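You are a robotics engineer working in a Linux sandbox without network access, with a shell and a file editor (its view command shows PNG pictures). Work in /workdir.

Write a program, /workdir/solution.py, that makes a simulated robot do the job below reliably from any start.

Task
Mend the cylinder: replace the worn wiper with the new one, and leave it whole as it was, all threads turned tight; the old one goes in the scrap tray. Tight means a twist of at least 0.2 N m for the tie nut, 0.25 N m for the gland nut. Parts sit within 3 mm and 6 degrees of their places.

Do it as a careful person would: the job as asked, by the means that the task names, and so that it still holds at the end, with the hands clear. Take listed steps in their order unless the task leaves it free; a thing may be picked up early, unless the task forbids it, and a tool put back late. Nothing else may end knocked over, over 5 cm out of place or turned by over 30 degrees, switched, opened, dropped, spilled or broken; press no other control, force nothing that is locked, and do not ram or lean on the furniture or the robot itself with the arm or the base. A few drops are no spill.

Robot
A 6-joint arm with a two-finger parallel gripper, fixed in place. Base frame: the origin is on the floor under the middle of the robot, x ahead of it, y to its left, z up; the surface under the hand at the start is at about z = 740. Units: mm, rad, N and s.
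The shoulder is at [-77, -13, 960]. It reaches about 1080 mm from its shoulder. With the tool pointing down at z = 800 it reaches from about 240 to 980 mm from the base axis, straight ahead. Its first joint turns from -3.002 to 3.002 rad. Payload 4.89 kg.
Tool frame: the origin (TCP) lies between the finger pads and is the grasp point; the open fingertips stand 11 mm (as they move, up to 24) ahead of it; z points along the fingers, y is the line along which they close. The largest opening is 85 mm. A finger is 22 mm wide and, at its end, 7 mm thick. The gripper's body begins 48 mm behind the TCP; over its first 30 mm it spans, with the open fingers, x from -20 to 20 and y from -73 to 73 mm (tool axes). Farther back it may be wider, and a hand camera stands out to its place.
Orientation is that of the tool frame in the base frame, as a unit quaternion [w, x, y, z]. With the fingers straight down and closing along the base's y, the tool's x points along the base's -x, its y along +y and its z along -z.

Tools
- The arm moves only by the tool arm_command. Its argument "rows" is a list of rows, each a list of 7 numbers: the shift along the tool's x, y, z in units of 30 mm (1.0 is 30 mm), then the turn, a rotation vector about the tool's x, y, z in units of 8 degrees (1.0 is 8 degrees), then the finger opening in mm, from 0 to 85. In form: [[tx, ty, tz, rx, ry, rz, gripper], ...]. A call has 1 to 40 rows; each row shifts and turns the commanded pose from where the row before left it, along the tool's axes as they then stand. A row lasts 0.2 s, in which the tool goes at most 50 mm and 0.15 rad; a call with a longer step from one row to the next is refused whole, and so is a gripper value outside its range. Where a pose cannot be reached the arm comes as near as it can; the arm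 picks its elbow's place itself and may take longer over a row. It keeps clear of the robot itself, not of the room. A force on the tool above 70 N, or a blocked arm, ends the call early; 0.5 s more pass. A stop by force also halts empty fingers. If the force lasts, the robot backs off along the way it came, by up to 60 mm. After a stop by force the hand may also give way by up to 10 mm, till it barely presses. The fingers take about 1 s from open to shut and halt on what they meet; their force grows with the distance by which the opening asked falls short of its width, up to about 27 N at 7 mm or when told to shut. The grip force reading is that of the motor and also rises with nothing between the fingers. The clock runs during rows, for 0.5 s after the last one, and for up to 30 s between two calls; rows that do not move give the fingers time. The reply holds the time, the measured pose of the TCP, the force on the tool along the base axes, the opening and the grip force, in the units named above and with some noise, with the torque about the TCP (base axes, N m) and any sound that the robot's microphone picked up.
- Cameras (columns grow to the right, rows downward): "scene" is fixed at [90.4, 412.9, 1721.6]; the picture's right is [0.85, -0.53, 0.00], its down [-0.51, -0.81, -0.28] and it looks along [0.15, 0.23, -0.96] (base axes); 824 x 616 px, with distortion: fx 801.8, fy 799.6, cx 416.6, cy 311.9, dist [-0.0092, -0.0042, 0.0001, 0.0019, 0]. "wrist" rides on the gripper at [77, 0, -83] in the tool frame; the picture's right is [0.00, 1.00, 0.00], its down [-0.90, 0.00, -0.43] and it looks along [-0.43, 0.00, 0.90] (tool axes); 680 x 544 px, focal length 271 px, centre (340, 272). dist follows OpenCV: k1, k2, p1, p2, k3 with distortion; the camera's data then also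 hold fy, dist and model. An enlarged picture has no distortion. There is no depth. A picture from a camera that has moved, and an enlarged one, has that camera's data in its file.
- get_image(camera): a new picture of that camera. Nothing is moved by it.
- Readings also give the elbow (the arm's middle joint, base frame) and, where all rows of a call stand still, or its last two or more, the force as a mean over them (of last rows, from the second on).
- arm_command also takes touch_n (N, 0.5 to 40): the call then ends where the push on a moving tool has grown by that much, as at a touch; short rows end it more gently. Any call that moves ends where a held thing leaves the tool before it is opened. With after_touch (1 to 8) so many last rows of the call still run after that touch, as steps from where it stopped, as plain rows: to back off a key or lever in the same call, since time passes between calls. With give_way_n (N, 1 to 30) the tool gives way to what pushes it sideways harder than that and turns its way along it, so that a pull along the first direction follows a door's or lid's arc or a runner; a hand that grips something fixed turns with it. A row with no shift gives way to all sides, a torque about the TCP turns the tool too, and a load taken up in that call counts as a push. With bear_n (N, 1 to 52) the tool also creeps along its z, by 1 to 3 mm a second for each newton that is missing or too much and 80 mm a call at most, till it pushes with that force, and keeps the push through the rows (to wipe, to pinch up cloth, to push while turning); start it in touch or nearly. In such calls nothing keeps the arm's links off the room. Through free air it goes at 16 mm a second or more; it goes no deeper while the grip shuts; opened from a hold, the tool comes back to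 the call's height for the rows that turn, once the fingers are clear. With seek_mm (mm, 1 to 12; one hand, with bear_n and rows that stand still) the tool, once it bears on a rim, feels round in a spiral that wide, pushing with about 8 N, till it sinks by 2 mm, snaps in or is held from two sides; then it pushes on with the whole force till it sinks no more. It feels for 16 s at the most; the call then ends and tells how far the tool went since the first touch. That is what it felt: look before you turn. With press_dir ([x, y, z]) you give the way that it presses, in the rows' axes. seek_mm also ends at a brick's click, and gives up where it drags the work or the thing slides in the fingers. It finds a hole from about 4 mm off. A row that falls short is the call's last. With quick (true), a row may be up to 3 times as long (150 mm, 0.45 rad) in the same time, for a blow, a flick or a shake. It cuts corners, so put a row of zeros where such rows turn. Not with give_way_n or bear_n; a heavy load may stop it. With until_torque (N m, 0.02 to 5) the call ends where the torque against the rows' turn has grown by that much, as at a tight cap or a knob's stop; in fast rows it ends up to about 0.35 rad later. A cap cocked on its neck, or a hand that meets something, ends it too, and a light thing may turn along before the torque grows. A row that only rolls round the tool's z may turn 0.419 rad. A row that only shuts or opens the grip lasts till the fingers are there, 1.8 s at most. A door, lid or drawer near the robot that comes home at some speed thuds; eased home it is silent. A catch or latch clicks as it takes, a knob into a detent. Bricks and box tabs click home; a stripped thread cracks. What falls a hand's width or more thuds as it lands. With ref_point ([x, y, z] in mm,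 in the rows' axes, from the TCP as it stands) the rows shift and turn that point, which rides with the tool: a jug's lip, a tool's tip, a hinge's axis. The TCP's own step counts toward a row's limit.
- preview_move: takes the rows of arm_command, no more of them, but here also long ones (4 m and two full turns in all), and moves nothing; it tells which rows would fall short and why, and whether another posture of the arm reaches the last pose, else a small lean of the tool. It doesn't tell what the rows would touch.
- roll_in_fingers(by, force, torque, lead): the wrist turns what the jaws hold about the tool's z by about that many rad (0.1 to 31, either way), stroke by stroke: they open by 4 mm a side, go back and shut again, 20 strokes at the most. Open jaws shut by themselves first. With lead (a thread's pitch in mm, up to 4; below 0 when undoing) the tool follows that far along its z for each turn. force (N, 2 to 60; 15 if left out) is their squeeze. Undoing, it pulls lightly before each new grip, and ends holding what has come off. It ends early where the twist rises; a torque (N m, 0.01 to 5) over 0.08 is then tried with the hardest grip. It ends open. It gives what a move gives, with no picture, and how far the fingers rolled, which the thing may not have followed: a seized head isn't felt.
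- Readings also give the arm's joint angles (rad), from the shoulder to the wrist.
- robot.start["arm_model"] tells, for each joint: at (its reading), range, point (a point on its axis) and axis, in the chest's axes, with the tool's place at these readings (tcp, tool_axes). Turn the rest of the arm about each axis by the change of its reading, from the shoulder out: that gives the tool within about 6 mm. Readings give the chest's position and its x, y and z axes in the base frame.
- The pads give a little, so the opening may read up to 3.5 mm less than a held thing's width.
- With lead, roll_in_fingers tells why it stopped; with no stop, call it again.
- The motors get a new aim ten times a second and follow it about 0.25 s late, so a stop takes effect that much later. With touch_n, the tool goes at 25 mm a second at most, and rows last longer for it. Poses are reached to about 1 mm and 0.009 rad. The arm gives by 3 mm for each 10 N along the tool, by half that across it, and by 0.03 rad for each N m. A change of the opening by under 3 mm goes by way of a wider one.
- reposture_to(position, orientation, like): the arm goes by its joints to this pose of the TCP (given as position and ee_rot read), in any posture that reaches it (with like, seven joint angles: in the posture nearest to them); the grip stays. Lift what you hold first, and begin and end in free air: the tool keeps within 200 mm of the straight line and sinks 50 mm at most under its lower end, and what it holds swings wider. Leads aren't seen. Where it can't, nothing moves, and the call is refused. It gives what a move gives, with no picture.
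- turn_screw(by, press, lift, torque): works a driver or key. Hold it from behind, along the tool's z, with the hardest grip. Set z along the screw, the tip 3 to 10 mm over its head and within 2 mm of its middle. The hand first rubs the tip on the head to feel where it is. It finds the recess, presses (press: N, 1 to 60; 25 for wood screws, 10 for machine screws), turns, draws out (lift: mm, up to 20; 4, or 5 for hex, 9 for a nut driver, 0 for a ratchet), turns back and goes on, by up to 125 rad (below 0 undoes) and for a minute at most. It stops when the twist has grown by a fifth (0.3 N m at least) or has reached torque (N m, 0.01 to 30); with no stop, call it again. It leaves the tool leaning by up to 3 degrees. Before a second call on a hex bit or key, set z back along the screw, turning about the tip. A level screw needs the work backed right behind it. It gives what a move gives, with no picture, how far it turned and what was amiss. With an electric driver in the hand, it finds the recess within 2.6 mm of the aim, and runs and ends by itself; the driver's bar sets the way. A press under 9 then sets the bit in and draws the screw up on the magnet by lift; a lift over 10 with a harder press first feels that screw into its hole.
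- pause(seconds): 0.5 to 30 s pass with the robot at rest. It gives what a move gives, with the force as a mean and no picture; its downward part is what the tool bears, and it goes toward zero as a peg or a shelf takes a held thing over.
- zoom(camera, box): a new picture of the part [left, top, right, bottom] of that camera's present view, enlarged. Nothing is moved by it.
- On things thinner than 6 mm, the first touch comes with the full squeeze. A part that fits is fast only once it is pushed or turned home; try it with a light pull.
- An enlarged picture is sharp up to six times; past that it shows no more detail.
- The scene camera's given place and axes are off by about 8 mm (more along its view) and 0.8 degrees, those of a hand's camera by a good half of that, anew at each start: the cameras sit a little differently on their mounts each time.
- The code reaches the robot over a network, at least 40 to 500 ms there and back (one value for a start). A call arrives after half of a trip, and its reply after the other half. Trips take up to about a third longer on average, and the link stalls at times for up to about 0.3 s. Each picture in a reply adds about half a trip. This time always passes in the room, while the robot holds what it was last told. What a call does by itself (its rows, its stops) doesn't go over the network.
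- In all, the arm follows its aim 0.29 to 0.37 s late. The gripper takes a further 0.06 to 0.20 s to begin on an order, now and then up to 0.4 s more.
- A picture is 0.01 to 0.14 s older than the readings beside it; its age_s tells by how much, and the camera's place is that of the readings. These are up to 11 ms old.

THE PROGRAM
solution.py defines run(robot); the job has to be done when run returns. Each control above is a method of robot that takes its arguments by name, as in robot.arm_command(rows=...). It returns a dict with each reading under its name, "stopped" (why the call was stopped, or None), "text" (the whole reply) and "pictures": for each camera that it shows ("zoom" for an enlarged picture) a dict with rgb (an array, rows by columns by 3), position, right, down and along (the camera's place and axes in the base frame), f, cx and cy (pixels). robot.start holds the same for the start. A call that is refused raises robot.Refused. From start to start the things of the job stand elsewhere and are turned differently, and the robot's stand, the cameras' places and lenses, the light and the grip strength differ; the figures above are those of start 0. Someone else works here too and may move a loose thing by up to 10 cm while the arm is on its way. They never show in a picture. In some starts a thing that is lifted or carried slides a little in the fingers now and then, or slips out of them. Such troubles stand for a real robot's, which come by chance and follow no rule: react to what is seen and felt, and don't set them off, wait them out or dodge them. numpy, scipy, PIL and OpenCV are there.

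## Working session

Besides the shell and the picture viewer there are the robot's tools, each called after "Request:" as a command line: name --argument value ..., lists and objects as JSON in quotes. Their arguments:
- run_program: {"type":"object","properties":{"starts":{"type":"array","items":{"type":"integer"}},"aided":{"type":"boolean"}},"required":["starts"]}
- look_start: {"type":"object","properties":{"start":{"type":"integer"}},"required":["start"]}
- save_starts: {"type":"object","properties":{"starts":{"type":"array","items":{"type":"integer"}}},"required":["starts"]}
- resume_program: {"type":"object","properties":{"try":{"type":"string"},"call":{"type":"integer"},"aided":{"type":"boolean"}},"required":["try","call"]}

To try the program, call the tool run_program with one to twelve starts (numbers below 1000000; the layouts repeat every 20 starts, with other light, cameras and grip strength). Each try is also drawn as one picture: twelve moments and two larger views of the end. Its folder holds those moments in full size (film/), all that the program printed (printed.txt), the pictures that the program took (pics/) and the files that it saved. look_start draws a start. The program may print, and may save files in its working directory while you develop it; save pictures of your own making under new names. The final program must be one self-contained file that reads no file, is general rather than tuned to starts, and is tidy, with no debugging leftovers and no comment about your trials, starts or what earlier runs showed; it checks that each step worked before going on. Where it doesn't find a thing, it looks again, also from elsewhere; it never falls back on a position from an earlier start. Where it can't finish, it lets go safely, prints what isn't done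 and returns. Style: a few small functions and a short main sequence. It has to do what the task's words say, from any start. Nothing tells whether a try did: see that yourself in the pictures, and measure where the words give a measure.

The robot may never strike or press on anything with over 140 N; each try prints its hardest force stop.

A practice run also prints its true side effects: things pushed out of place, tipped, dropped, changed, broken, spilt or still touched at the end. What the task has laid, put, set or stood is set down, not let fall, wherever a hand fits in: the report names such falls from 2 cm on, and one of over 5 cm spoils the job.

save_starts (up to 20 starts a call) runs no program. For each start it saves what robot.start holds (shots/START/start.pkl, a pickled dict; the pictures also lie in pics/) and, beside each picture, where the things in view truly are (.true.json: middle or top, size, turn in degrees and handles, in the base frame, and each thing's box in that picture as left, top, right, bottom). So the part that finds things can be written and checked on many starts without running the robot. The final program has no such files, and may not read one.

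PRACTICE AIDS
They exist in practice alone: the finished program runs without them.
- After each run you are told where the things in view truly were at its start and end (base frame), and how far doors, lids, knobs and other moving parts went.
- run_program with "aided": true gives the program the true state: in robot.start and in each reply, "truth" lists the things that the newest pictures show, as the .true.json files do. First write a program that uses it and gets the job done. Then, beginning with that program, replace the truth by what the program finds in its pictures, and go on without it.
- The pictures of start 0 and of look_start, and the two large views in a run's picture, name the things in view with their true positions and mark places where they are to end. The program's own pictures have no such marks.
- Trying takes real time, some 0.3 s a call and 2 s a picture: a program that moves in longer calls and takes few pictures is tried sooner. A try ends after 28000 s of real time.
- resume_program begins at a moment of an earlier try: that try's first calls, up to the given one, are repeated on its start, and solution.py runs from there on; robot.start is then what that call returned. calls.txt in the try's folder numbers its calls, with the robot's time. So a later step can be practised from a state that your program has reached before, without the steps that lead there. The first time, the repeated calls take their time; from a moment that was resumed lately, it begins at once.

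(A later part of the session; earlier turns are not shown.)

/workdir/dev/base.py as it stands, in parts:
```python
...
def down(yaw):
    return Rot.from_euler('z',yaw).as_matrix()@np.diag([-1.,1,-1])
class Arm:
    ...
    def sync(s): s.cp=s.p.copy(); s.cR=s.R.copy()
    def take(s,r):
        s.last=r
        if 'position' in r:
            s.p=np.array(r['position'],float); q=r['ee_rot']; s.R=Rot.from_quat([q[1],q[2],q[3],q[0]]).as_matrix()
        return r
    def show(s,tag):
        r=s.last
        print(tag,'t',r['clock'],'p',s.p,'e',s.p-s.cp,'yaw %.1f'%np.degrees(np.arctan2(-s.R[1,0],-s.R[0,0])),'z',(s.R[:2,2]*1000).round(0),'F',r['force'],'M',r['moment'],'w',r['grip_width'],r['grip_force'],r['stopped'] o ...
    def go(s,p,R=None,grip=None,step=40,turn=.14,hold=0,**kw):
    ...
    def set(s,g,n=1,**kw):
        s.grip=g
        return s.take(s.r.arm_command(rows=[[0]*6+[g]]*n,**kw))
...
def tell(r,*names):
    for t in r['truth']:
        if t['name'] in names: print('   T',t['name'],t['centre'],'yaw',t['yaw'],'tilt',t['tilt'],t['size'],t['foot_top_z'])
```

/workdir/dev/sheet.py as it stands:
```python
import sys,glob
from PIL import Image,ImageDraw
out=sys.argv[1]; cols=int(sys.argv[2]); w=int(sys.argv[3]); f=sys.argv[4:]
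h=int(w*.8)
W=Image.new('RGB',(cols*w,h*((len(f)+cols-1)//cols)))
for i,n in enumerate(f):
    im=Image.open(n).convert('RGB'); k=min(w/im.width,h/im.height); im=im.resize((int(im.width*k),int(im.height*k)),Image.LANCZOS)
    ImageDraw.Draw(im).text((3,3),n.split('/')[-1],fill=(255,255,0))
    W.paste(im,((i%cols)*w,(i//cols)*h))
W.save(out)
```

```bash
cd /workdir; cut -c1-400 $(ls -d runs/*/ | tail -1)printed.txt
```

```text
over t 3.2 p [ 281.4  670.5 1050.7] e [1.4 0.5 0.7] yaw 89.8 z [-3.  0.] F [-0.2, -0.2, -0.2] M [0.0, -0.03, -0.03] w 85.4 0.1  | 
over t 4.5 p [279.8 669.9 981.1] e [-0.2 -0.1  1.1] yaw 89.8 z [0. 3.] F [0.4, -0.1, 0.3] M [0.01, 0.0, -0.02] w 85.4 0.1  | 
pause t 7.3 p [279.8 669.8 981.1] e [-0.2 -0.2  1.1] yaw 89.8 z [0. 3.] F [0.4, -0.7, 0.1] M [-0.02, 0.04, 0.0] w 85.4 0.0  | mean force: [0.07, 0.02, 0.08]
x+ t 8.3 p [281.3 669.9 981. ] e [ 1.  -0.1  1. ] yaw 89.8 z [0. 3.] F [0.6, 0.0, 0.3] M [-0.01, 0.01, 0.02] w 85.4 0.1  | 
x+ t 9.3 p [281.4 670.8 980.1] e [0.8 0.8 0.1] yaw 89.8 z [0. 3.] F [-0.2, -0.5, 0.1] M [0.02, -0.01, 0.0] w 85.4 0.1  | 
x+ t 10.4 p [281.5 670.8 980.2] e [0.6 0.8 0.2] yaw 89.8 z [0. 3.] F [-0.1, 0.0, 0.7] M [-0.04, -0.03, 0.01] w 85.4 0.2  | 
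x+ t 11.4 p [281.2 669.9 980.2] e [-0.  -0.1  0.2] yaw 89.8 z [0. 3.] F [0.8, -0.6, 0.2] M [-0.02, 0.0, 0.02] w 85.4 0.0  | 
x+ t 12.5 p [281.2 670.  980.1] e [-0.3  0.   0.1] yaw 89.8 z [0. 3.] F [0.3, 0.1, 0.3] M [-0.03, -0.01, 0.02] w 85.4 0.1  | 
x+ t 13.5 p [281.2 670.  980.1] e [-0.6  0.   0.1] yaw 89.8 z [0. 3.] F [0.1, -0.3, 0.5] M [0.0, -0.02, -0.03] w 85.4 0.1  | 
x+ t 14.6 p [282.6 670.3 979.1] e [ 0.5  0.3 -0.9] yaw 89.8 z [0. 3.] F [-0.5, -0.5, 0.3] M [-0.01, 0.03, 0.0] w 85.4 0.1  | 
x+ t 15.6 p [282.9 671.2 979.3] e [ 0.5  1.2 -0.7] yaw 89.8 z [0. 3.] F [0.6, 1.0, 0.8] M [-0.03, -0.02, 0.0] w 85.4 0.1  | 
x- t 16.7 p [282.9 671.2 979.3] e [ 0.8  1.2 -0.7] yaw 89.8 z [0. 3.] F [-0.6, -0.4, -0.6] M [0.0, 0.01, 0.04] w 85.4 0.1  | 
x- t 17.7 p [282.3 670.2 980. ] e [0.5 0.2 0. ] yaw 89.8 z [0. 3.] F [-1.1, -0.7, 0.4] M [-0.01, -0.02, 0.04] w 85.4 0.0  | 
x- t 18.8 p [281.5 670.6 980. ] e [-0.   0.6  0. ] yaw 89.8 z [0. 3.] F [0.1, -0.4, 0.3] M [-0.02, 0.02, 0.01] w 85.4 0.1  | 
x- t 19.8 p [281.5 670.6 980.1] e [0.3 0.6 0.1] yaw 89.8 z [0. 3.] F [-0.5, -1.4, -0.1] M [0.0, 0.02, -0.02] w 85.4 0.1  | 
x- t 20.9 p [281.5 670.6 980. ] e [0.6 0.6 0. ] yaw 89.8 z [0. 3.] F [-0.2, 0.0, 0.8] M [-0.01, -0.02, -0.02] w 85.4 0.1  | 
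x- t 21.9 p [281.5 670.6 980. ] e [0.9 0.6 0. ] yaw 89.8 z [0. 3.] F [0.6, 0.3, -0.5] M [0.01, 0.01, 0.03] w 85.4 0.1  | 
x- t 23.0 p [280.4 671.1 979.8] e [ 0.1  1.1 -0.2] yaw 89.8 z [0. 3.] F [0.2, 0.3, 0.4] M [0.02, -0.02, -0.03] w 85.4 0.0  | 
x- t 24.0 p [279.9 670.5 980.8] e [-0.1  0.5  0.8] yaw 89.8 z [0. 3.] F [-0.1, 0.8, 0.5] M [0.02, 0.0, -0.01] w 85.4 0.1  | 
z- t 25.1 p [279.9 670.2 975.4] e [-0.1  0.2  0.4] yaw 89.8 z [0. 3.] F [-0.1, 0.4, 0.4] M [0.0, 0.02, 0.0] w 85.4 0.1  | 
z- t 26.2 p [280.1 670.5 969.8] e [ 0.1  0.5 -0.2] yaw 89.8 z [0. 3.] F [-0.2, -0.4, -0.3] M [-0.01, 0.0, -0.02] w 85.4 0.1  | 
z- t 27.2 p [279.9 670.2 965.5] e [-0.1  0.2  0.5] yaw 89.8 z [0. 3.] F [0.0, -0.2, 0.2] M [-0.03, 0.02, -0.01] w 85.4 0.0  | 
z- t 28.3 p [279.1 670.9 961.2] e [-0.9  0.9  1.2] yaw 89.8 z [0. 3.] F [-0.6, 0.2, -0.7] M [0.0, 0.0, -0.01] w 85.4 0.1  | 
z- t 29.3 p [280.4 670.1 955.7] e [0.4 0.1 0.7] yaw 89.8 z [0. 3.] F [-0.4, -0.3, 0.2] M [0.03, 0.01, 0.02] w 85.4 0.1  | 
z- t 30.3 p [279.6 670.7 951.4] e [-0.4  0.7  1.4] yaw 89.8 z [0. 3.] F [-0.6, 0.3, -0.2] M [0.02, 0.02, -0.02] w 85.4 0.1  | 
at t 31.6 p [279.6 670.7 913.8] e [-0.4  0.7 -0.2] yaw 90.3 z [-0.  3.] F [-0.1, -1.1, 0.3] M [-0.01, -0.01, 0.0] w 45.1 0.1  | 
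shut t 33.0 p [279.7 670.7 914.1] e [-0.3  0.7  0.1] yaw 90.3 z [-0.  3.] F [0.3, 1.0, -0.4] M [0.03, -0.01, -0.01] w 30.1 27.2  | mean force: [0.09, 0.11, 0.19]
pull t 34.9 p [280.2 669.4 934.3] e [ 0.2 -0.6  0.3] yaw 90.3 z [-0.  3.] F [-0.6, -0.3, -1.0] M [0.01, -0.04, 0.01] w 30.1 27.0  | heard: pop
low t 39.7 p [182.1 540.3 779.7] e [ 2.1  0.3 -0.3] yaw 90.3 z [-0.  3.] F [-0.1, 0.1, 0.0] M [-0.01, -0.01, 0.03] w 30.1 27.2  | 
touch t 41.8 p [180.6 539.9 765.8] e [0. 0. 0.] yaw 90.3 z [-0.  3.] F [-0.4, -0.4, 0.6] M [0.02, 0.01, 0.02] w 30.1 26.9 stopped in row 7: the force on the tool changed by as much as was asked; the commanded pose now lies on the row's line, as far along as the tool got | stopped in row 7: the force on the tool changed by as much as was asked; the commanded pose now lies on the row's line, as far 
open t 43.3 p [179.5 540.4 765.9] e [-1.1  0.5  0.1] yaw 90.3 z [-0.  3.] F [-0.9, 0.2, 0.7] M [0.01, -0.04, 0.05] w 44.8 0.0  | mean force: [0.13, 0.0, -0.02]
up t 45.2 p [179.  539.1 959.2] e [-1.  -0.9 -0.8] yaw 90.3 z [-0.  3.] F [0.7, -0.1, -0.7] M [0.0, -0.01, -0.01] w 44.8 0.0  | 
over t 47.0 p [277.4 669.3 960.2] e [-2.6 -0.7  0.2] yaw 90.3 z [-3. -0.] F [0.2, 0.9, -0.2] M [-0.03, 0.02, 0.03] w 62.1 0.0  | 
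at t 48.9 p [279.  669.6 875.8] e [-1.  -0.4 -1.2] yaw 90.3 z [-0.  3.] F [-0.3, 0.7, -0.2] M [-0.01, 0.0, -0.01] w 62.1 0.0  | 
   T gland nut [280.0, 670.0, 859.0] yaw 0.0 tilt 0 [46.0, 46.0, 32.0] [843.0, 875.0]
   T clamp pad [180.0, 539.0, 748.0] yaw 0.0 tilt 0 [30.0, 30.0, 16.0] [740.0, 757.0]
roll t 96.7 p [279.9 669.8 878. ] e [-0.1 -0.2  1. ] yaw 89.0 z [17. 14.] F [-0.1, 0.7, -0.5] M [0.01, 0.0, -0.01] w 67.9 0.1  | mean force: [-0.01, 0.04, 0.17] / fingers rolled: -6.283 / strokes: 5
   T gland nut [280.0, 670.0, 860.0] yaw 0.0 tilt 0 [46.0, 46.0, 32.0] [844.0, 876.0]
roll t 137.8 p [279.8 670.3 879.2] e [-0.2  0.3  2.2] yaw 89.0 z [17. 14.] F [0.3, -0.3, -0.2] M [0.01, 0.03, 0.01] w 67.9 0.2  | mean force: [0.13, 0.09, 0.06] / fingers rolled: -6.283 / strokes: 4
   T gland nut [280.0, 670.0, 862.0] yaw -1.0 tilt 0 [46.0, 46.0, 32.0] [846.0, 878.0]
roll t 179.2 p [279.9 669.4 881.8] e [-0.1 -0.6  4.8] yaw 88.9 z [20. 20.] F [0.1, 0.3, 0.1] M [-0.03, -0.02, 0.01] w 67.9 0.0  | mean force: [0.03, 0.14, -0.03] / fingers rolled: -6.283 / strokes: 4
   T gland nut [280.0, 670.0, 863.0] yaw -1.0 tilt 0 [46.0, 46.0, 32.0] [847.0, 879.0]
roll t 219.3 p [280.  670.1 883.4] e [0.  0.1 6.4] yaw 88.6 z [20. 25.] F [0.1, 0.3, 0.2] M [-0.01, 0.0, 0.0] w 67.9 0.1  | mean force: [-0.15, -0.21, 0.07] / fingers rolled: -6.283 / strokes: 4
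   T gland nut [280.0, 670.0, 865.0] yaw -1.0 tilt 0 [46.0, 46.0, 32.0] [849.0, 881.0]
roll t 228.7 p [278.6 668.3 888.4] e [-1.4 -1.7 11.4] yaw -151.4 z [21. 30.] F [1.3, -0.3, -0.2] M [0.0, 0.0, -0.02] w 45.9 26.0 it has come off its thread and is still held | fingers rolled: -2.094 / strokes: 2 / stopped: it has come off its thread and is still held
   T gland nut [279.0, 669.0, 870.0] yaw 119.0 tilt 3 [46.0, 46.0, 32.0] [853.0, 887.0]
```

```bash
cd /workdir; tail -5 runs/004_start0/calls.txt; cat > dev/e3.py <<'E'
def run(robot):
    a=Arm(robot,0)
    c=np.array([280,670.,0]); y=np.pi/2
    a.show('start')
    yaw=np.arctan2(-a.R[1,0],-a.R[0,0])
    a.go(c+[0,0,892],down(yaw)); a.show('str')
    a.go(c+[0,0,945],step=6); a.show('up')
    a.go(c+[0,0,945],down(y),turn=.14); a.show('up')
    tell(robot.get_image(camera='wrist'),'gland nut')
    robot.zoom(camera='wrist',box=[240,280,440,440])
    s=np.array([110,570.,0])
    a.go(s+[0,0,960]); a.go(s+[0,0,790]); a.show('low')
    a.go(s+[0,0,755],touch_n=3,step=3); a.show('touch')
    a.set(62); a.show('open')
    a.go(s+[0,0,860]); a.show('up')
    tell(robot.get_image(camera='wrist'),'gland nut')
    robot.zoom(camera='wrist',box=[240,190,440,350])
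    a.go(s+[0,0,960]); a.show('up')
    a.go(c+[0,0,940],grip=45); a.show('over')
    r=robot.get_image(camera='wrist'); print(r['truth'][-6:])
    robot.zoom(camera='wrist',box=[270,210,410,322])
    a.go(c+[0,-30,900],down(y)@Rot.from_rotvec([0,-0.0,0]).as_matrix()) if 0 else None
    a.go(c+[0,0,885],step=20); a.show('at')
    robot.zoom(camera='wrist',box=[240,260,440,420])
    a.set(0); a.show('shut')
    robot.zoom(camera='wrist',box=[240,260,440,420])
    for i in range(8):
        a.go(a.cp+[0,0,3]); a.show('pull')
    a.go(c+[0,0,950],step=6); a.show('up')
    r=robot.get_image(camera='wrist'); print(r['truth'][-6:])
    robot.zoom(camera='wrist',box=[240,260,440,420])
    robot.zoom(camera='wrist',box=[270,210,410,322])
E
cat dev/base.py dev/e3.py > solution.py
```

```text
43 179.5 s get_image
44 219.3 s roll_in_fingers
45 219.5 s get_image
46 228.7 s roll_in_fingers
47 229.0 s get_image
```

Request:
resume_program --try "004_start0" --call 46 --aided true

```text
start 0: the program ran to its end; ended at 305 s after 32 calls; force stops 0; side effects: cy worn is still touched; picture: runs/005_start0/film.png
truly, at the start (base frame, mm): cylinder barrel middle [280.0, 670.0, 793.0], turned 0.0 degrees; piston rod middle [280.0, 670.0, 835.0], turned 0.0 degrees; cylinder head middle [297.0, 670.0, 834.0], turned 0.0 degrees; wiper middle [113.0, 683.0, 745.0], turned 27.0 degrees; tie nut middle [241.0, 631.0, 844.0], turned 0.0 degrees; tie nut middle [241.0, 709.0, 844.0], turned 0.0 degrees; tie nut middle [319.0, 631.0, 844.0], turned 0.0 degrees; tie nut middle [319.0, 709.0, 844.0], turned 0.0 degrees; port cap middle [204.0, 670.0, 776.0], turned 0.0 degrees; port cap middle [356.0, 670.0, 847.0], turned 0.0 degrees; gland nut middle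 [280.0, 670.0, 859.0], turned 0.0 degrees; clamp pad middle [280.0, 670.0, 896.0], turned 0.0 degrees; scrap top [318.0, 519.0, 744.0], turned 47.0 degrees
truly, at the end (base frame, mm): piston rod middle [280.0, 670.0, 835.0], turned 0.0 degrees; cylinder head middle [297.0, 670.0, 834.0], turned 0.0 degrees; gland bush middle [280.0, 670.0, 847.0], turned -1.0 degrees; wiper middle [113.0, 683.0, 745.0], turned 27.0 degrees; tie nut middle [241.0, 631.0, 844.0], turned 0.0 degrees; tie nut middle [241.0, 709.0, 844.0], turned 0.0 degrees; tie nut middle [319.0, 631.0, 844.0], turned 0.0 degrees; tie nut middle [319.0, 709.0, 844.0], turned 0.0 degrees; port cap middle [204.0, 670.0, 776.0], turned 0.0 degrees; port cap middle [356.0, 670.0, 847.0], turned 0.0 degrees; gland nut middle [112.0, 571.0, 756.0], turned -93.0 degrees; clamp pad middle [180.0, 539.0, 748.0], turned 0.0 degrees; worn wiper middle [279.0, 670.0, 930.0], turned 0.0 degrees; scrap top [318.0, 519.0, 744.0], turned 47.0 degrees; scrap tray middle [318.0, 519.0, 754.0], turned 47.0 degrees; leaflet middle [133.0, 888.0, 873.0], turned -3.0 degrees
crap tray', 'centre': [318.0, 519.0, 754.0], 'size': [110.0, 85.0, 28.0], 'yaw': 47.0, 'tilt': 0, 'foot_top_z': [740.0, 768.0]}, {'name': 'leaflet', 'centre': [133.0, 888.0, 873.0], 'size': [420.0, 193.0, 265.0], 'yaw': -3.0, 'tilt': 0, 'foot_top_z': [740.0, 1005.0]}]
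at t 290.5 p [280.2 670.8 883.6] e [ 0.2  0.8 -1.4] yaw 89.8 z [4. 1.] F [0.0, -0.7, 0.3] M [0.02, 0.02, 0.02] w 44.8 0.1  | 
shut t 292.4 p [280.3 670.7 883.6] e [ 0.3  0.7 -1.4] yaw 89.8 z [4. 1.] F [0.9, 0.5, 0.3] M [0.02, 0.0, 0.01] w 28.7 26.7  | mean force: [0.0, -0.09, 0.14]
pull t 293.9 p [279.5 670.8 886.9] e [-0.5  0.8 -1.1] yaw 89.8 z [4. 1.] F [0.3, 0.1, -0.3] M [0.01, 0.0, 0.01] w 28.7 27.5  | 
pull t 294.9 p [279.4 670.5 889.8] e [-0.6  0.5 -1.2] yaw 89.8 z [4. 1.] F [-0.2, -1.0, 0.0] M [-0.01, -0.01, -0.03] w 28.7 26.8  | 
pull t 296.0 p [278.9 670.8 892.8] e [-1.1  0.8 -1.2] yaw 89.8 z [4. 1.] F [0.8, -0.7, 0.6] M [-0.01, -0.01, 0.0] w 28.7 27.0  | 
pull t 297.0 p [279.5 670.6 896. ] e [-0.5  0.6 -1. ] yaw 89.8 z [3. 3.] F [-0.4, -0.8, 0.1] M [-0.02, 0.01, 0.03] w 28.7 26.6  | 
pull t 298.1 p [278.9 671.2 898.6] e [-1.1  1.2 -1.4] yaw 89.8 z [4. 1.] F [0.9, -0.9, 0.6] M [0.02, 0.05, 0.05] w 28.7 26.7  | 
pull t 299.1 p [278.7 670.  902. ] e [-1.3  0.  -1. ] yaw 89.8 z [3. 3.] F [0.4, 0.8, 0.6] M [-0.01, 0.0, 0.0] w 28.7 27.0  | 
pull t 300.2 p [278.8 670.1 905. ] e [-1.2  0.1 -1. ] yaw 89.8 z [4. 1.] F [1.0, 0.1, -1.3] M [0.01, -0.02, -0.01] w 28.7 26.8  | 
pull t 301.3 p [279.5 670.8 908. ] e [-0.5  0.8 -1. ] yaw 89.8 z [4. 1.] F [1.3, -1.1, -0.8] M [0.0, 0.0, 0.03] w 28.7 26.9  | 
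up t 303.5 p [279.3 671.  950. ] e [-0.7  1.   0. ] yaw 89.8 z [4. 1.] F [0.7, -0.6, -0.4] M [-0.02, -0.01, -0.03] w 28.7 27.0  | 
[{'name': 'gland nut', 'centre': [112.0, 571.0, 756.0], 'size': [46.0, 46.0, 32.0], 'yaw': -93.0, 'tilt': 0, 'foot_top_z': [740.0, 772.0]}, {'name': 'clamp pad', 'centre': [180.0, 539.0, 748.0], 'size': [30.0, 30.0, 16.0], 'yaw': 0.0, 'tilt': 0, 'foot_top_z': [740.0, 757.0]}, {'name': 'worn wiper', 'centre': [279.0, 670.0, 930.0], 'size': [29.0, 29.0, 11.0], 'yaw': 0.0, 'tilt': 0, 'foot_top_z': [925.0, 936.0]}, {'name': 'scrap', 'top': [318.0, 519.0, 744.0], 'size': [104.0, 79.0], 'yaw': 47.0}, {'name': 'scrap tray', 'centre': [318.0, 519.0, 754.0], 'size': [110.0, 85.0, 28.0], 'yaw': 47.0, 'tilt': 0, 'foot_top_z': [740.0, 768.0]}, {'name': 'leaflet', 'centre': [133.0, 888.0, 873.0], 'size': [420.0, 193.0, 265.0], 'yaw': -3.0, 'tilt': 0, 'foot_top_z': [740.0, 1005.0]}]
```

```bash
cd /workdir; D=$(ls -d runs/*/ | tail -1); cut -c1-200 ${D}printed.txt | head -24; python3 dev/sheet.py v/a.png 4 500 $(ls $D/pics/*.png | tail -n 11)
```

```text
start t 269.2 p [280.3 669.9 887.3] e [0. 0. 0.] yaw 86.7 z [-6. 24.] F [-0.2, -0.3, -0.2] M [0.02, 0.03, 0.01] w 68.1 0.1  | mean force: [0.0, -0.13, -0.17] / fingers rolled: -6.283 / strokes: 7
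str t 271.0 p [280. 669. 892.] e [ 0. -1.  0.] yaw 86.7 z [ 3. -0.] F [2.7, -1.6, -0.6] M [0.02, 0.02, 0.01] w 46.1 26.1  | 
up t 273.7 p [280.2 669.1 945.3] e [ 0.2 -0.9  0.3] yaw 86.7 z [4. 1.] F [0.1, 0.2, 0.4] M [-0.02, 0.0, 0.02] w 46.1 26.5  | 
up t 274.7 p [280.2 669.1 946. ] e [ 0.2 -0.9  1. ] yaw 90.0 z [4. 1.] F [0.0, 0.3, -0.7] M [-0.02, 0.01, 0.01] w 46.1 26.4  | 
   T gland nut [280.0, 670.0, 919.0] yaw -93.0 tilt 0 [46.0, 46.0, 32.0] [903.0, 935.0]
low t 279.4 p [112.7 568.7 789.3] e [ 2.7 -1.3 -0.7] yaw 89.8 z [4. 1.] F [0.1, 0.0, -0.6] M [0.01, 0.0, 0.01] w 46.1 26.1  | 
touch t 281.1 p [111.3 570.2 783.1] e [0. 0. 0.] yaw 89.8 z [4. 1.] F [0.0, -0.7, -0.6] M [-0.01, 0.02, 0.02] w 46.1 26.7 stopped in row 5: the force on the tool changed by as much as was asked; the c
open t 282.6 p [112.1 569.9 783.1] e [ 0.8 -0.3  0. ] yaw 89.8 z [4. 1.] F [-0.4, 0.2, 0.1] M [0.03, 0.02, 0.04] w 62.2 0.1  | mean force: [-0.09, -0.06, 0.16]
up t 283.9 p [111.5 568.4 861.9] e [ 1.5 -1.6  1.9] yaw 89.8 z [3. 3.] F [-0.7, -0.5, -0.5] M [0.01, 0.01, 0.04] w 62.2 0.1  | 
   T gland nut [112.0, 571.0, 756.0] yaw -93.0 tilt 0 [46.0, 46.0, 32.0] [740.0, 772.0]
up t 286.2 p [111.2 567.7 960.9] e [ 1.2 -2.3  0.9] yaw 89.8 z [3. 3.] F [0.0, 0.5, 0.5] M [0.03, 0.01, -0.02] w 62.2 0.0  | 
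over t 288.2 p [283.6 671.2 938.2] e [ 3.6  1.2 -1.8] yaw 89.8 z [1. 1.] F [-0.1, 0.0, 0.5] M [-0.02, 0.01, -0.01] w 44.8 0.1  | 
[{'name': 'gland nut', 'centre': [112.0, 571.0, 756.0], 'size': [46.0, 46.0, 32.0], 'yaw': -93.0, 'tilt': 0, 'foot_top_z': [740.0, 772.0]}, {'name': 'clamp pad', 'centre': [180.0, 539.0, 748.0], 'size
at t 290.5 p [280.2 670.8 883.6] e [ 0.2  0.8 -1.4] yaw 89.8 z [4. 1.] F [0.0, -0.7, 0.3] M [0.02, 0.02, 0.02] w 44.8 0.1  | 
shut t 292.4 p [280.3 670.7 883.6] e [ 0.3  0.7 -1.4] yaw 89.8 z [4. 1.] F [0.9, 0.5, 0.3] M [0.02, 0.0, 0.01] w 28.7 26.7  | mean force: [0.0, -0.09, 0.14]
pull t 293.9 p [279.5 670.8 886.9] e [-0.5  0.8 -1.1] yaw 89.8 z [4. 1.] F [0.3, 0.1, -0.3] M [0.01, 0.0, 0.01] w 28.7 27.5  | 
pull t 294.9 p [279.4 670.5 889.8] e [-0.6  0.5 -1.2] yaw 89.8 z [4. 1.] F [-0.2, -1.0, 0.0] M [-0.01, -0.01, -0.03] w 28.7 26.8  | 
pull t 296.0 p [278.9 670.8 892.8] e [-1.1  0.8 -1.2] yaw 89.8 z [4. 1.] F [0.8, -0.7, 0.6] M [-0.01, -0.01, 0.0] w 28.7 27.0  | 
pull t 297.0 p [279.5 670.6 896. ] e [-0.5  0.6 -1. ] yaw 89.8 z [3. 3.] F [-0.4, -0.8, 0.1] M [-0.02, 0.01, 0.03] w 28.7 26.6  | 
pull t 298.1 p [278.9 671.2 898.6] e [-1.1  1.2 -1.4] yaw 89.8 z [4. 1.] F [0.9, -0.9, 0.6] M [0.02, 0.05, 0.05] w 28.7 26.7  | 
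pull t 299.1 p [278.7 670.  902. ] e [-1.3  0.  -1. ] yaw 89.8 z [3. 3.] F [0.4, 0.8, 0.6] M [-0.01, 0.0, 0.0] w 28.7 27.0  | 
pull t 300.2 p [278.8 670.1 905. ] e [-1.2  0.1 -1. ] yaw 89.8 z [4. 1.] F [1.0, 0.1, -1.3] M [0.01, -0.02, -0.01] w 28.7 26.8  | 
pull t 301.3 p [279.5 670.8 908. ] e [-0.5  0.8 -1. ] yaw 89.8 z [4. 1.] F [1.3, -1.1, -0.8] M [0.0, 0.0, 0.03] w 28.7 26.9  | 
up t 303.5 p [279.3 671.  950. ] e [-0.7  1.   0. ] yaw 89.8 z [4. 1.] F [0.7, -0.6, -0.4] M [-0.02, -0.01, -0.03] w 28.7 27.0  | 
```

View /workdir/v/a.png

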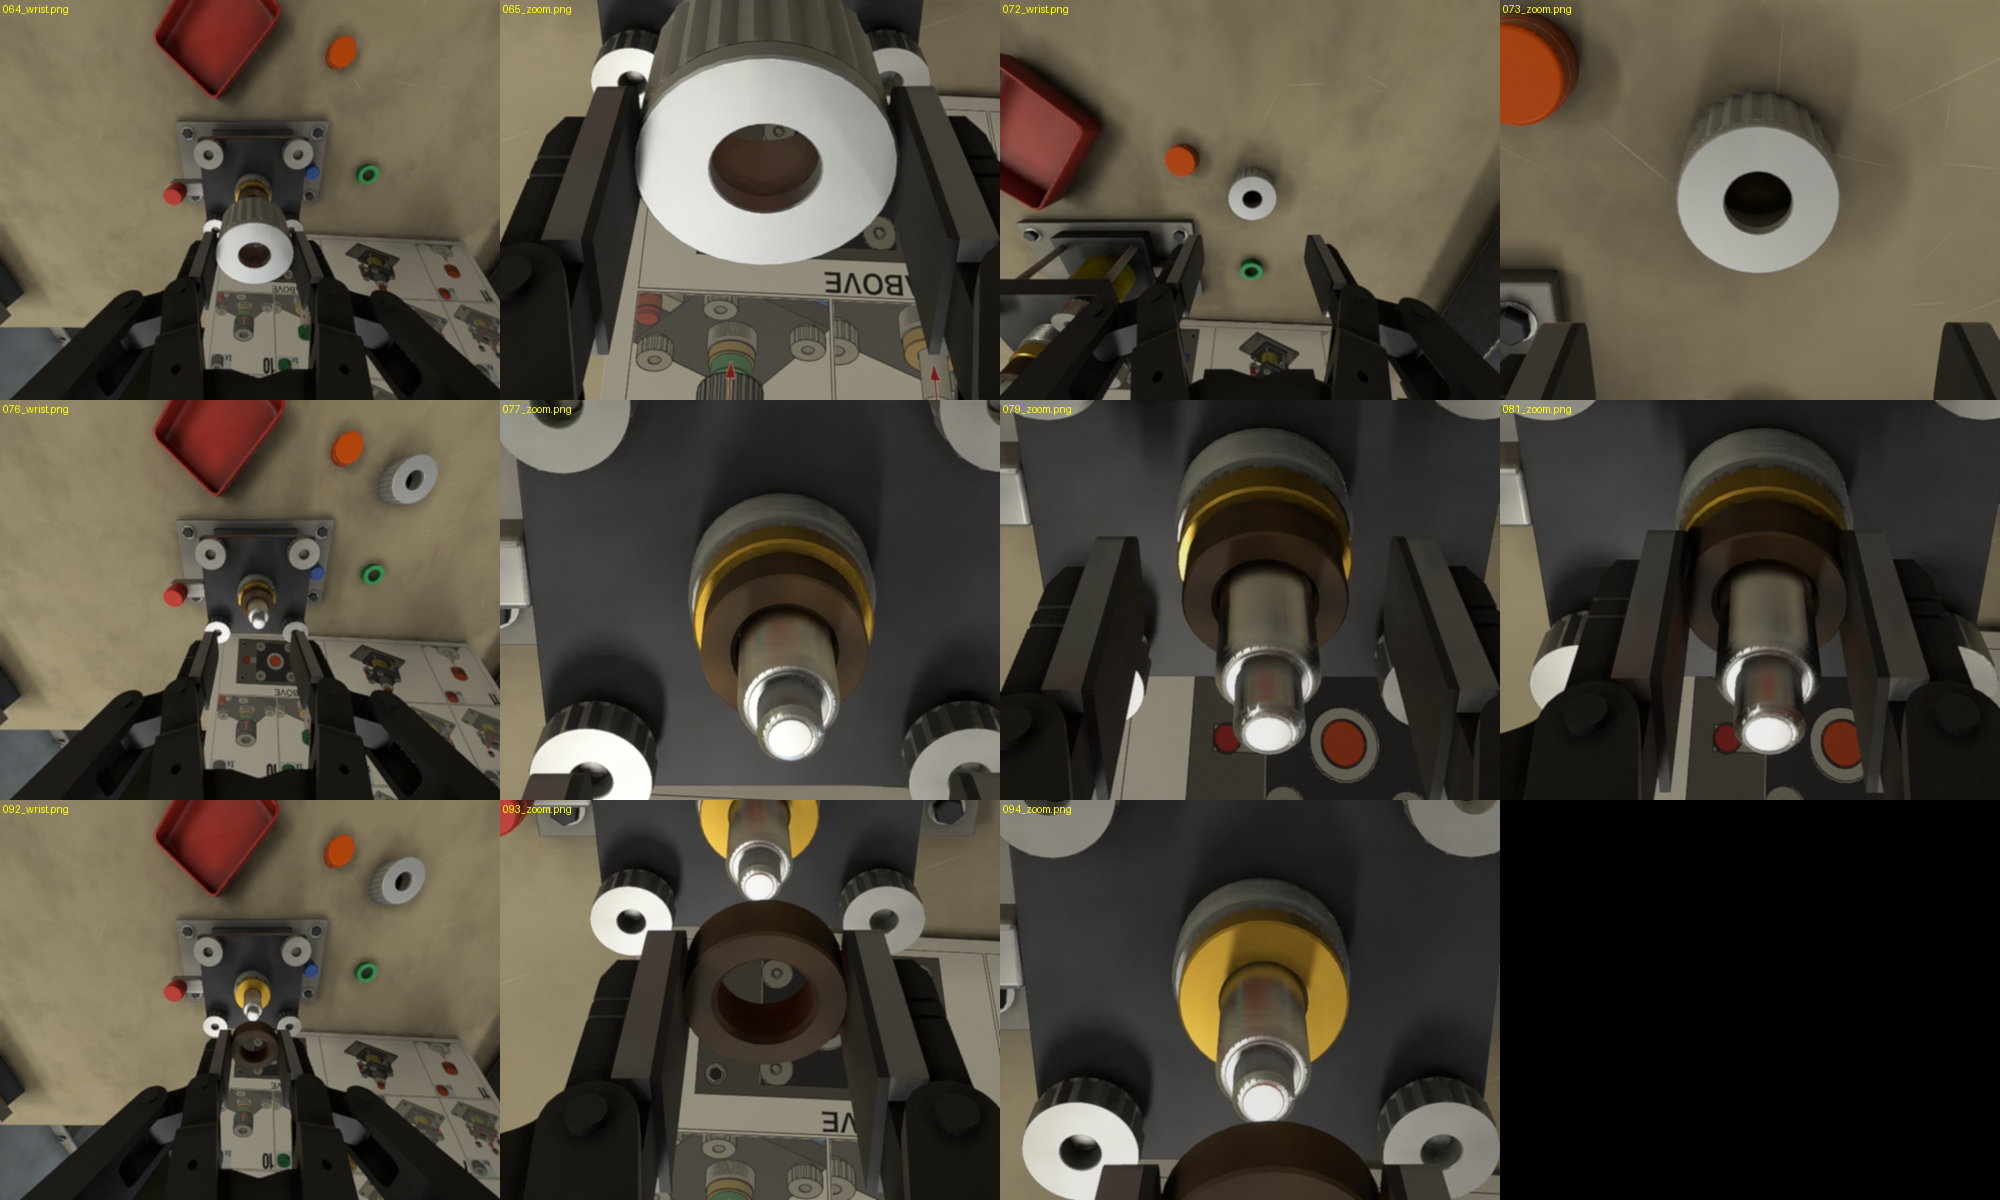

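```bash
cd /workdir; tail -3 runs/005_start0/calls.txt; cat >> dev/base.py <<'E'
def fine(a,p,tol=.45,n=6):
    p=np.array(p,float)
    a.go(p,hold=2)
    for i in range(n):
        e=(p-a.p)*[1,1,0]
        if np.linalg.norm(e)<tol: break
        a.go(a.cp+e*.7)
E
cat > dev/e4.py <<'E'
def run(robot):
    a=Arm(robot,0)
    c=np.array([280,670.,0]); y=np.pi/2
    a.go(c+[0,0,950],down(y))
    s=np.array([318,519.,0])
    a.go(s+[0,0,950]); a.go(s+[0,0,780]); a.show('low')
    a.go(s+[0,0,755],touch_n=3,step=3); a.show('touch')
    a.set(40); a.go(s+[0,0,950])
    s=np.array([113,683.,0])
    a.go(s+[0,0,950]);a.go(s+[0,0,860],hold=2);robot.zoom(camera='wrist',box=[270,210,410,322]); fine(a,s+[0,0,768]); a.show('at')
    a.set(0); a.show('shut')
    a.go(s+[0,0,950]); a.go(c+[0,0,950]); fine(a,c+[0,0,930]); a.show('over')
    tell(robot.get_image(camera='wrist'),'wiper','worn wiper')
    robot.zoom(camera='wrist',box=[240,260,440,420])
    a.go(c+[0,0,878],touch_n=4,step=3); a.show('touch')
    a.go(a.cp+[0,0,-2],hold=3); a.show('press')
    tell(robot.get_image(camera='wrist'),'wiper')
    a.set(42); a.go(c+[0,0,950],hold=2)
    tell(robot.get_image(camera='wrist'),'wiper')
    robot.zoom(camera='wrist',box=[270,210,410,322])
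    s=np.array([112,571.,0])
    a.go(s+[0,0,950],grip=62); fine(a,s+[0,0,776]); a.show('at')
    a.set(0); a.show('shut')
    a.go(s+[0,0,950]); a.go(c+[0,0,950]); fine(a,c+[0,0,940]); a.show('over')
    tell(robot.get_image(camera='wrist'),'gland nut')
    robot.zoom(camera='wrist',box=[240,260,440,420])
    a.go(c+[0,0,870],touch_n=4,step=3); a.show('touch')
    tell(robot.get_image(camera='wrist'),'gland nut')
E
cat dev/base.py dev/e4.py > solution.py
```

```text
76 303.8 s get_image
77 304.2 s zoom
78 304.7 s zoom
```

Request:
resume_program --try "005_start0" --call 75 --aided true

```text
start 0: the program ran to its end; ended at 381 s after 55 calls; force stops 0; side effects: cy gland is still touched; picture: runs/006_start0/film.png
truly, at the start (base frame, mm): cylinder barrel middle [280.0, 670.0, 793.0], turned 0.0 degrees; piston rod middle [280.0, 670.0, 835.0], turned 0.0 degrees; cylinder head middle [297.0, 670.0, 834.0], turned 0.0 degrees; wiper middle [113.0, 683.0, 745.0], turned 27.0 degrees; tie nut middle [241.0, 631.0, 844.0], turned 0.0 degrees; tie nut middle [241.0, 709.0, 844.0], turned 0.0 degrees; tie nut middle [319.0, 631.0, 844.0], turned 0.0 degrees; tie nut middle [319.0, 709.0, 844.0], turned 0.0 degrees; port cap middle [204.0, 670.0, 776.0], turned 0.0 degrees; port cap middle [356.0, 670.0, 847.0], turned 0.0 degrees; gland nut middle [280.0, 670.0, 859.0], turned 0.0 degrees; clamp pad middle [280.0, 670.0, 896.0], turned 0.0 degrees; scrap top [318.0, 519.0, 744.0], turned 47.0 degrees
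truly, at the end (base frame, mm): piston rod middle [280.0, 670.0, 835.0], turned 0.0 degrees; cylinder head middle [297.0, 670.0, 834.0], turned 0.0 degrees; gland bush middle [280.0, 670.0, 847.0], turned 0.0 degrees; wiper middle [280.0, 670.0, 864.0], turned 13.0 degrees; tie nut middle [241.0, 631.0, 844.0], turned 0.0 degrees; tie nut middle [241.0, 709.0, 844.0], turned 0.0 degrees; tie nut middle [319.0, 631.0, 844.0], turned 0.0 degrees; tie nut middle [319.0, 709.0, 844.0], turned 0.0 degrees; port cap middle [204.0, 670.0, 776.0], turned 0.0 degrees; port cap middle [356.0, 670.0, 847.0], turned 0.0 degrees; gland nut middle [280.0, 670.0, 865.0], turned -92.0 degrees; clamp pad middle [180.0, 539.0, 748.0], turned 0.0 degrees; worn wiper middle [317.0, 517.0, 749.0], turned 0.0 degrees; scrap top [318.0, 519.0, 744.0], turned 47.0 degrees; scrap tray middle [318.0, 519.0, 754.0], turned 47.0 degrees; leaflet middle [133.0, 888.0, 873.0], turned -3.0 degrees
 changed by as much as was asked; the commanded pose now lies on the row's line, as far along as the tool got
at t 327.1 p [113.3 682.2 767.5] e [ 0.72  0.04 -0.5 ] yaw 90.2 z [-6.  3.] F [0.0, -0.9, -0.1] M [0.03, 0.0, -0.01] w 40.0 0.0  | 
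shut t 328.5 p [113.5 681.8 767.6] e [ 0.92 -0.36 -0.4 ] yaw 90.2 z [-3.  3.] F [0.1, 0.1, 0.3] M [-0.03, 0.0, 0.0] w 28.7 26.3  | mean force: [0.15, -0.16, 0.13]
over t 339.5 p [280.  669.7 930.4] e [1.61 0.89 0.4 ] yaw 90.1 z [-3. -0.] F [-0.2, 0.2, -0.2] M [0.01, 0.0, -0.03] w 28.7 26.5  | 
   T wiper [280.0, 671.0, 908.0] yaw 27.0 tilt 0 [29.0, 29.0, 11.0] [903.0, 914.0]
   T worn wiper [317.0, 517.0, 749.0] yaw 0.0 tilt 0 [29.0, 29.0, 11.0] [744.0, 755.0]
touch t 344.0 p [280.9 670.5 894.1] e [0. 0. 0.] yaw 90.2 z [-4. -4.] F [-1.4, -3.6, -0.5] M [-0.06, 0.03, 0.02] w 28.7 26.9 stopped in row 15: the force on the tool changed by as much as was asked; the commanded pose now lies on the row's line, as far along as the tool got | stopped in row 15: the force on the tool changed by as much as was asked; the commanded pose now lies on the row's line, as far along as the tool got
press t 345.7 p [280.6 670.6 892.7] e [-0.3  0.1  0.6] yaw 90.2 z [-1. -4.] F [-0.2, -5.1, 1.3] M [-0.15, 0.02, -0.02] w 28.7 26.7  | mean force: [-0.67, -5.28, 1.97]
   T wiper [281.0, 672.0, 870.0] yaw 27.0 tilt 1 [29.0, 29.0, 11.0] [865.0, 876.0]
   T wiper [280.0, 670.0, 864.0] yaw 13.0 tilt 0 [29.0, 29.0, 11.0] [859.0, 870.0]
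at t 361.1 p [111.3 571.1 776.3] e [-1.05  1.15  0.3 ] yaw 90.2 z [-3.  3.] F [0.2, 0.4, 0.7] M [0.0, 0.01, -0.01] w 62.0 0.1  | 
shut t 363.1 p [111.3 571.  776.4] e [-1.05  1.05  0.4 ] yaw 90.2 z [-3.  3.] F [0.1, 0.9, -0.6] M [-0.02, -0.01, -0.03] w 46.1 26.2  | mean force: [-0.03, 0.01, 0.08]
over t 374.9 p [280.9 670.1 939.6] e [ 1.39 -0.6  -0.4 ] yaw 90.2 z [-3.  3.] F [0.0, -0.7, -0.5] M [0.0, -0.03, 0.03] w 46.1 27.0  | 
   T gland nut [281.0, 670.0, 919.0] yaw -93.0 tilt 0 [46.0, 46.0, 32.0] [903.0, 935.0]
touch t 380.6 p [280.5 669.9 886.3] e [0. 0. 0.] yaw 90.1 z [-6.  6.] F [0.4, -0.3, -0.2] M [0.01, 0.06, 0.0] w 46.1 26.6 stopped in row 21: the force on the tool changed by as much as was asked; the commanded pose now lies on the row's line, as far along as the tool got | stopped in row 21: the force on the tool changed by as much as was asked; the commanded pose now lies on the row's line, as far along as the tool got
   T gland nut [280.0, 670.0, 865.0] yaw -92.0 tilt 0 [46.0, 46.0, 32.0] [849.0, 881.0]
```

```bash
cd /workdir; D=$(ls -d runs/*/ | tail -1); cut -c1-170 ${D}printed.txt | head -24; tail -2 $D/calls.txt; python3 dev/sheet.py v/a.png 4 500 $(ls $D/pics/*.png | tail -n 8)
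```

```text
low t 309.0 p [315.2 514.4 780. ] e [-2.8 -4.6  0. ] yaw 90.2 z [-3.  3.] F [0.2, 0.6, -0.7] M [0.01, 0.0, 0.07] w 29.0 26.6  | 
touch t 310.9 p [316.4 517.6 768.7] e [0. 0. 0.] yaw 90.2 z [-3.  3.] F [0.4, 0.1, 1.2] M [0.0, -0.01, 0.03] w 29.0 26.2 stopped in row 6: the force on the tool changed b
at t 327.1 p [113.3 682.2 767.5] e [ 0.72  0.04 -0.5 ] yaw 90.2 z [-6.  3.] F [0.0, -0.9, -0.1] M [0.03, 0.0, -0.01] w 40.0 0.0  | 
shut t 328.5 p [113.5 681.8 767.6] e [ 0.92 -0.36 -0.4 ] yaw 90.2 z [-3.  3.] F [0.1, 0.1, 0.3] M [-0.03, 0.0, 0.0] w 28.7 26.3  | mean force: [0.15, -0.16, 0.13]
over t 339.5 p [280.  669.7 930.4] e [1.61 0.89 0.4 ] yaw 90.1 z [-3. -0.] F [-0.2, 0.2, -0.2] M [0.01, 0.0, -0.03] w 28.7 26.5  | 
   T wiper [280.0, 671.0, 908.0] yaw 27.0 tilt 0 [29.0, 29.0, 11.0] [903.0, 914.0]
   T worn wiper [317.0, 517.0, 749.0] yaw 0.0 tilt 0 [29.0, 29.0, 11.0] [744.0, 755.0]
touch t 344.0 p [280.9 670.5 894.1] e [0. 0. 0.] yaw 90.2 z [-4. -4.] F [-1.4, -3.6, -0.5] M [-0.06, 0.03, 0.02] w 28.7 26.9 stopped in row 15: the force on the tool chan
press t 345.7 p [280.6 670.6 892.7] e [-0.3  0.1  0.6] yaw 90.2 z [-1. -4.] F [-0.2, -5.1, 1.3] M [-0.15, 0.02, -0.02] w 28.7 26.7  | mean force: [-0.67, -5.28, 1.97]
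   T wiper [281.0, 672.0, 870.0] yaw 27.0 tilt 1 [29.0, 29.0, 11.0] [865.0, 876.0]
   T wiper [280.0, 670.0, 864.0] yaw 13.0 tilt 0 [29.0, 29.0, 11.0] [859.0, 870.0]
at t 361.1 p [111.3 571.1 776.3] e [-1.05  1.15  0.3 ] yaw 90.2 z [-3.  3.] F [0.2, 0.4, 0.7] M [0.0, 0.01, -0.01] w 62.0 0.1  | 
shut t 363.1 p [111.3 571.  776.4] e [-1.05  1.05  0.4 ] yaw 90.2 z [-3.  3.] F [0.1, 0.9, -0.6] M [-0.02, -0.01, -0.03] w 46.1 26.2  | mean force: [-0.03, 0.01, 0.08]
over t 374.9 p [280.9 670.1 939.6] e [ 1.39 -0.6  -0.4 ] yaw 90.2 z [-3.  3.] F [0.0, -0.7, -0.5] M [0.0, -0.03, 0.03] w 46.1 27.0  | 
   T gland nut [281.0, 670.0, 919.0] yaw -93.0 tilt 0 [46.0, 46.0, 32.0] [903.0, 935.0]
touch t 380.6 p [280.5 669.9 886.3] e [0. 0. 0.] yaw 90.1 z [-6.  6.] F [0.4, -0.3, -0.2] M [0.01, 0.06, 0.0] w 46.1 26.6 stopped in row 21: the force on the tool changed
   T gland nut [280.0, 670.0, 865.0] yaw -92.0 tilt 0 [46.0, 46.0, 32.0] [849.0, 881.0]
129 380.6 s arm_command
130 380.9 s get_image
```

View /workdir/v/a.png

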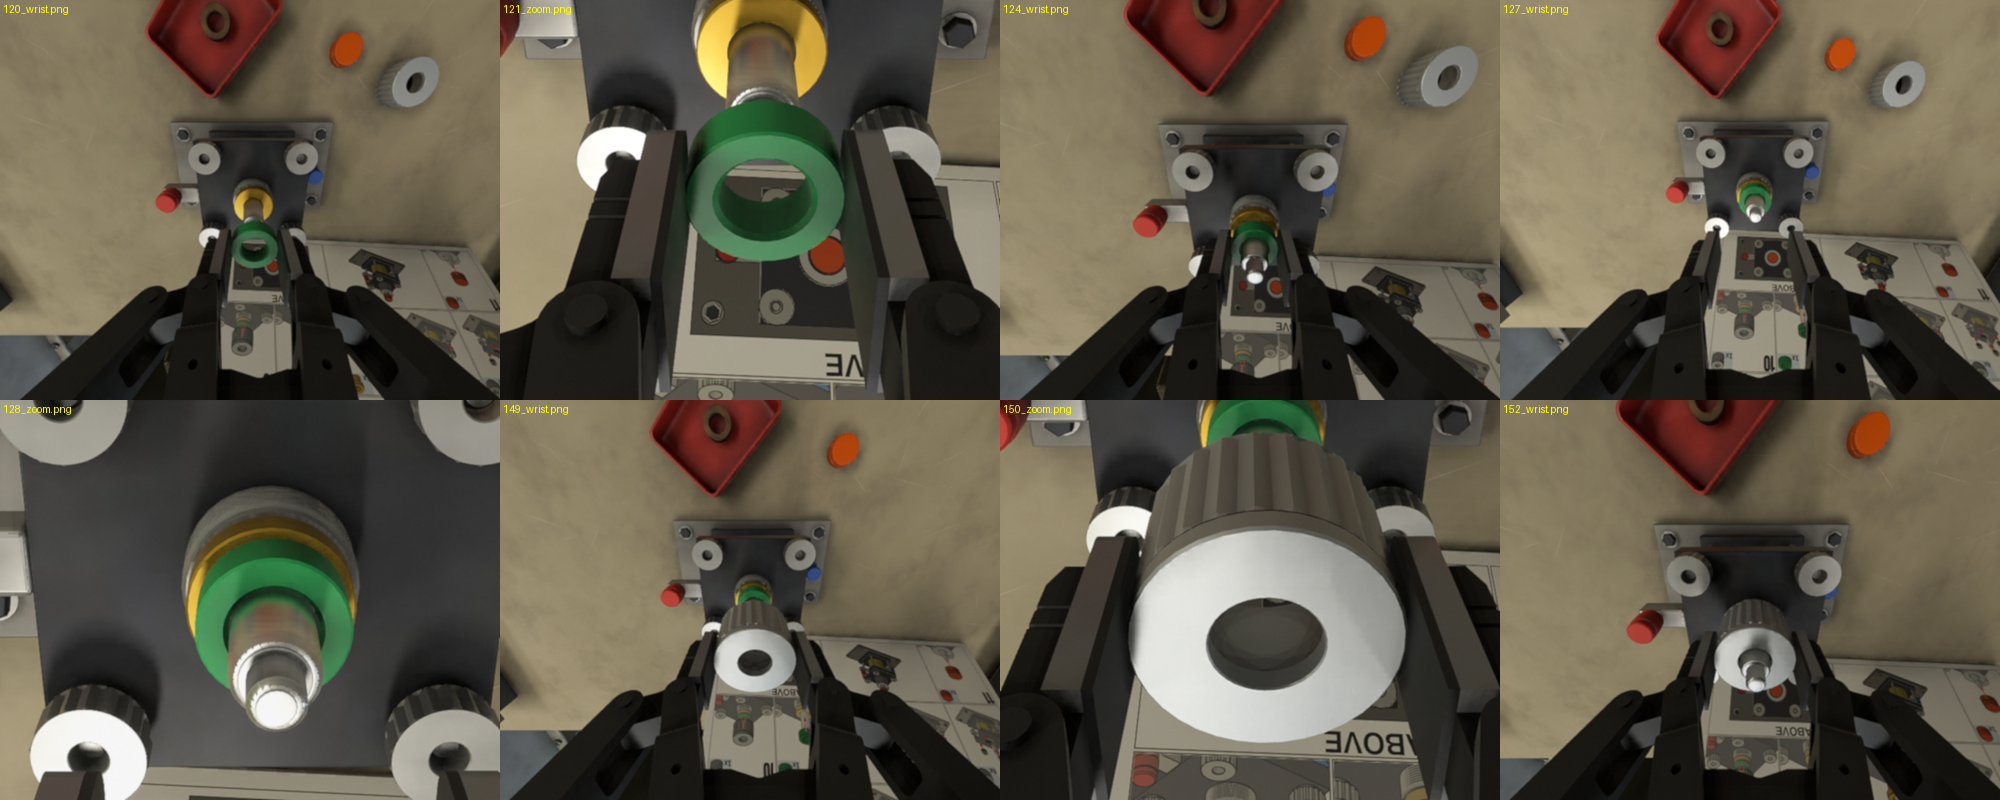

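```bash
cd /workdir; cat > dev/e5.py <<'E'
def roll(a,ang,step=.4,lead=0,hold=0,**kw):
    n=int(np.ceil(abs(ang)/step))
    dz=lead*ang/2/np.pi
    rows=[[0,0,dz/n/30,0,0,ang/n/np.radians(8),a.grip]]*n+[[0]*6+[a.grip]]*hold
    r=a.take(a.r.arm_command(rows=[[float(x) for x in q] for q in rows],**kw))
    a.cp=a.cp+a.cR[:,2]*dz; a.cR=a.cR@Rot.from_rotvec([0,0,ang]).as_matrix()
    if r['stopped']: a.sync()
    return r
def run(robot):
    a=Arm(robot,0)
    c=np.array([280,670.,0]); y=np.pi/2
    a.go(c+[0,0,885.5],down(y),hold=3); a.show('press')
    roll(a,2.4,lead=1.5,until_torque=.15,hold=3); a.show('turn')
    for k in range(8):
        a.set(56); z=a.cp[2]
        roll(a,-4.7 if k==0 or not stop else -1.5); a.show('back')
        a.set(0); a.show('shut')
        r=roll(a,4.7,step=.2,lead=1.5,until_torque=.12,hold=3); a.show('turn')
        tell(robot.get_image(camera='wrist'),'gland nut')
        stop=r['stopped']
        if stop: break
    for k in range(14):
        roll(a,.03,hold=3); a.show('inc')
        if abs(a.last['moment'][2])>.5: break
    tell(robot.get_image(camera='wrist'),'gland nut')
E
cat dev/base.py dev/e5.py > solution.py
```

```text
(no output)
```

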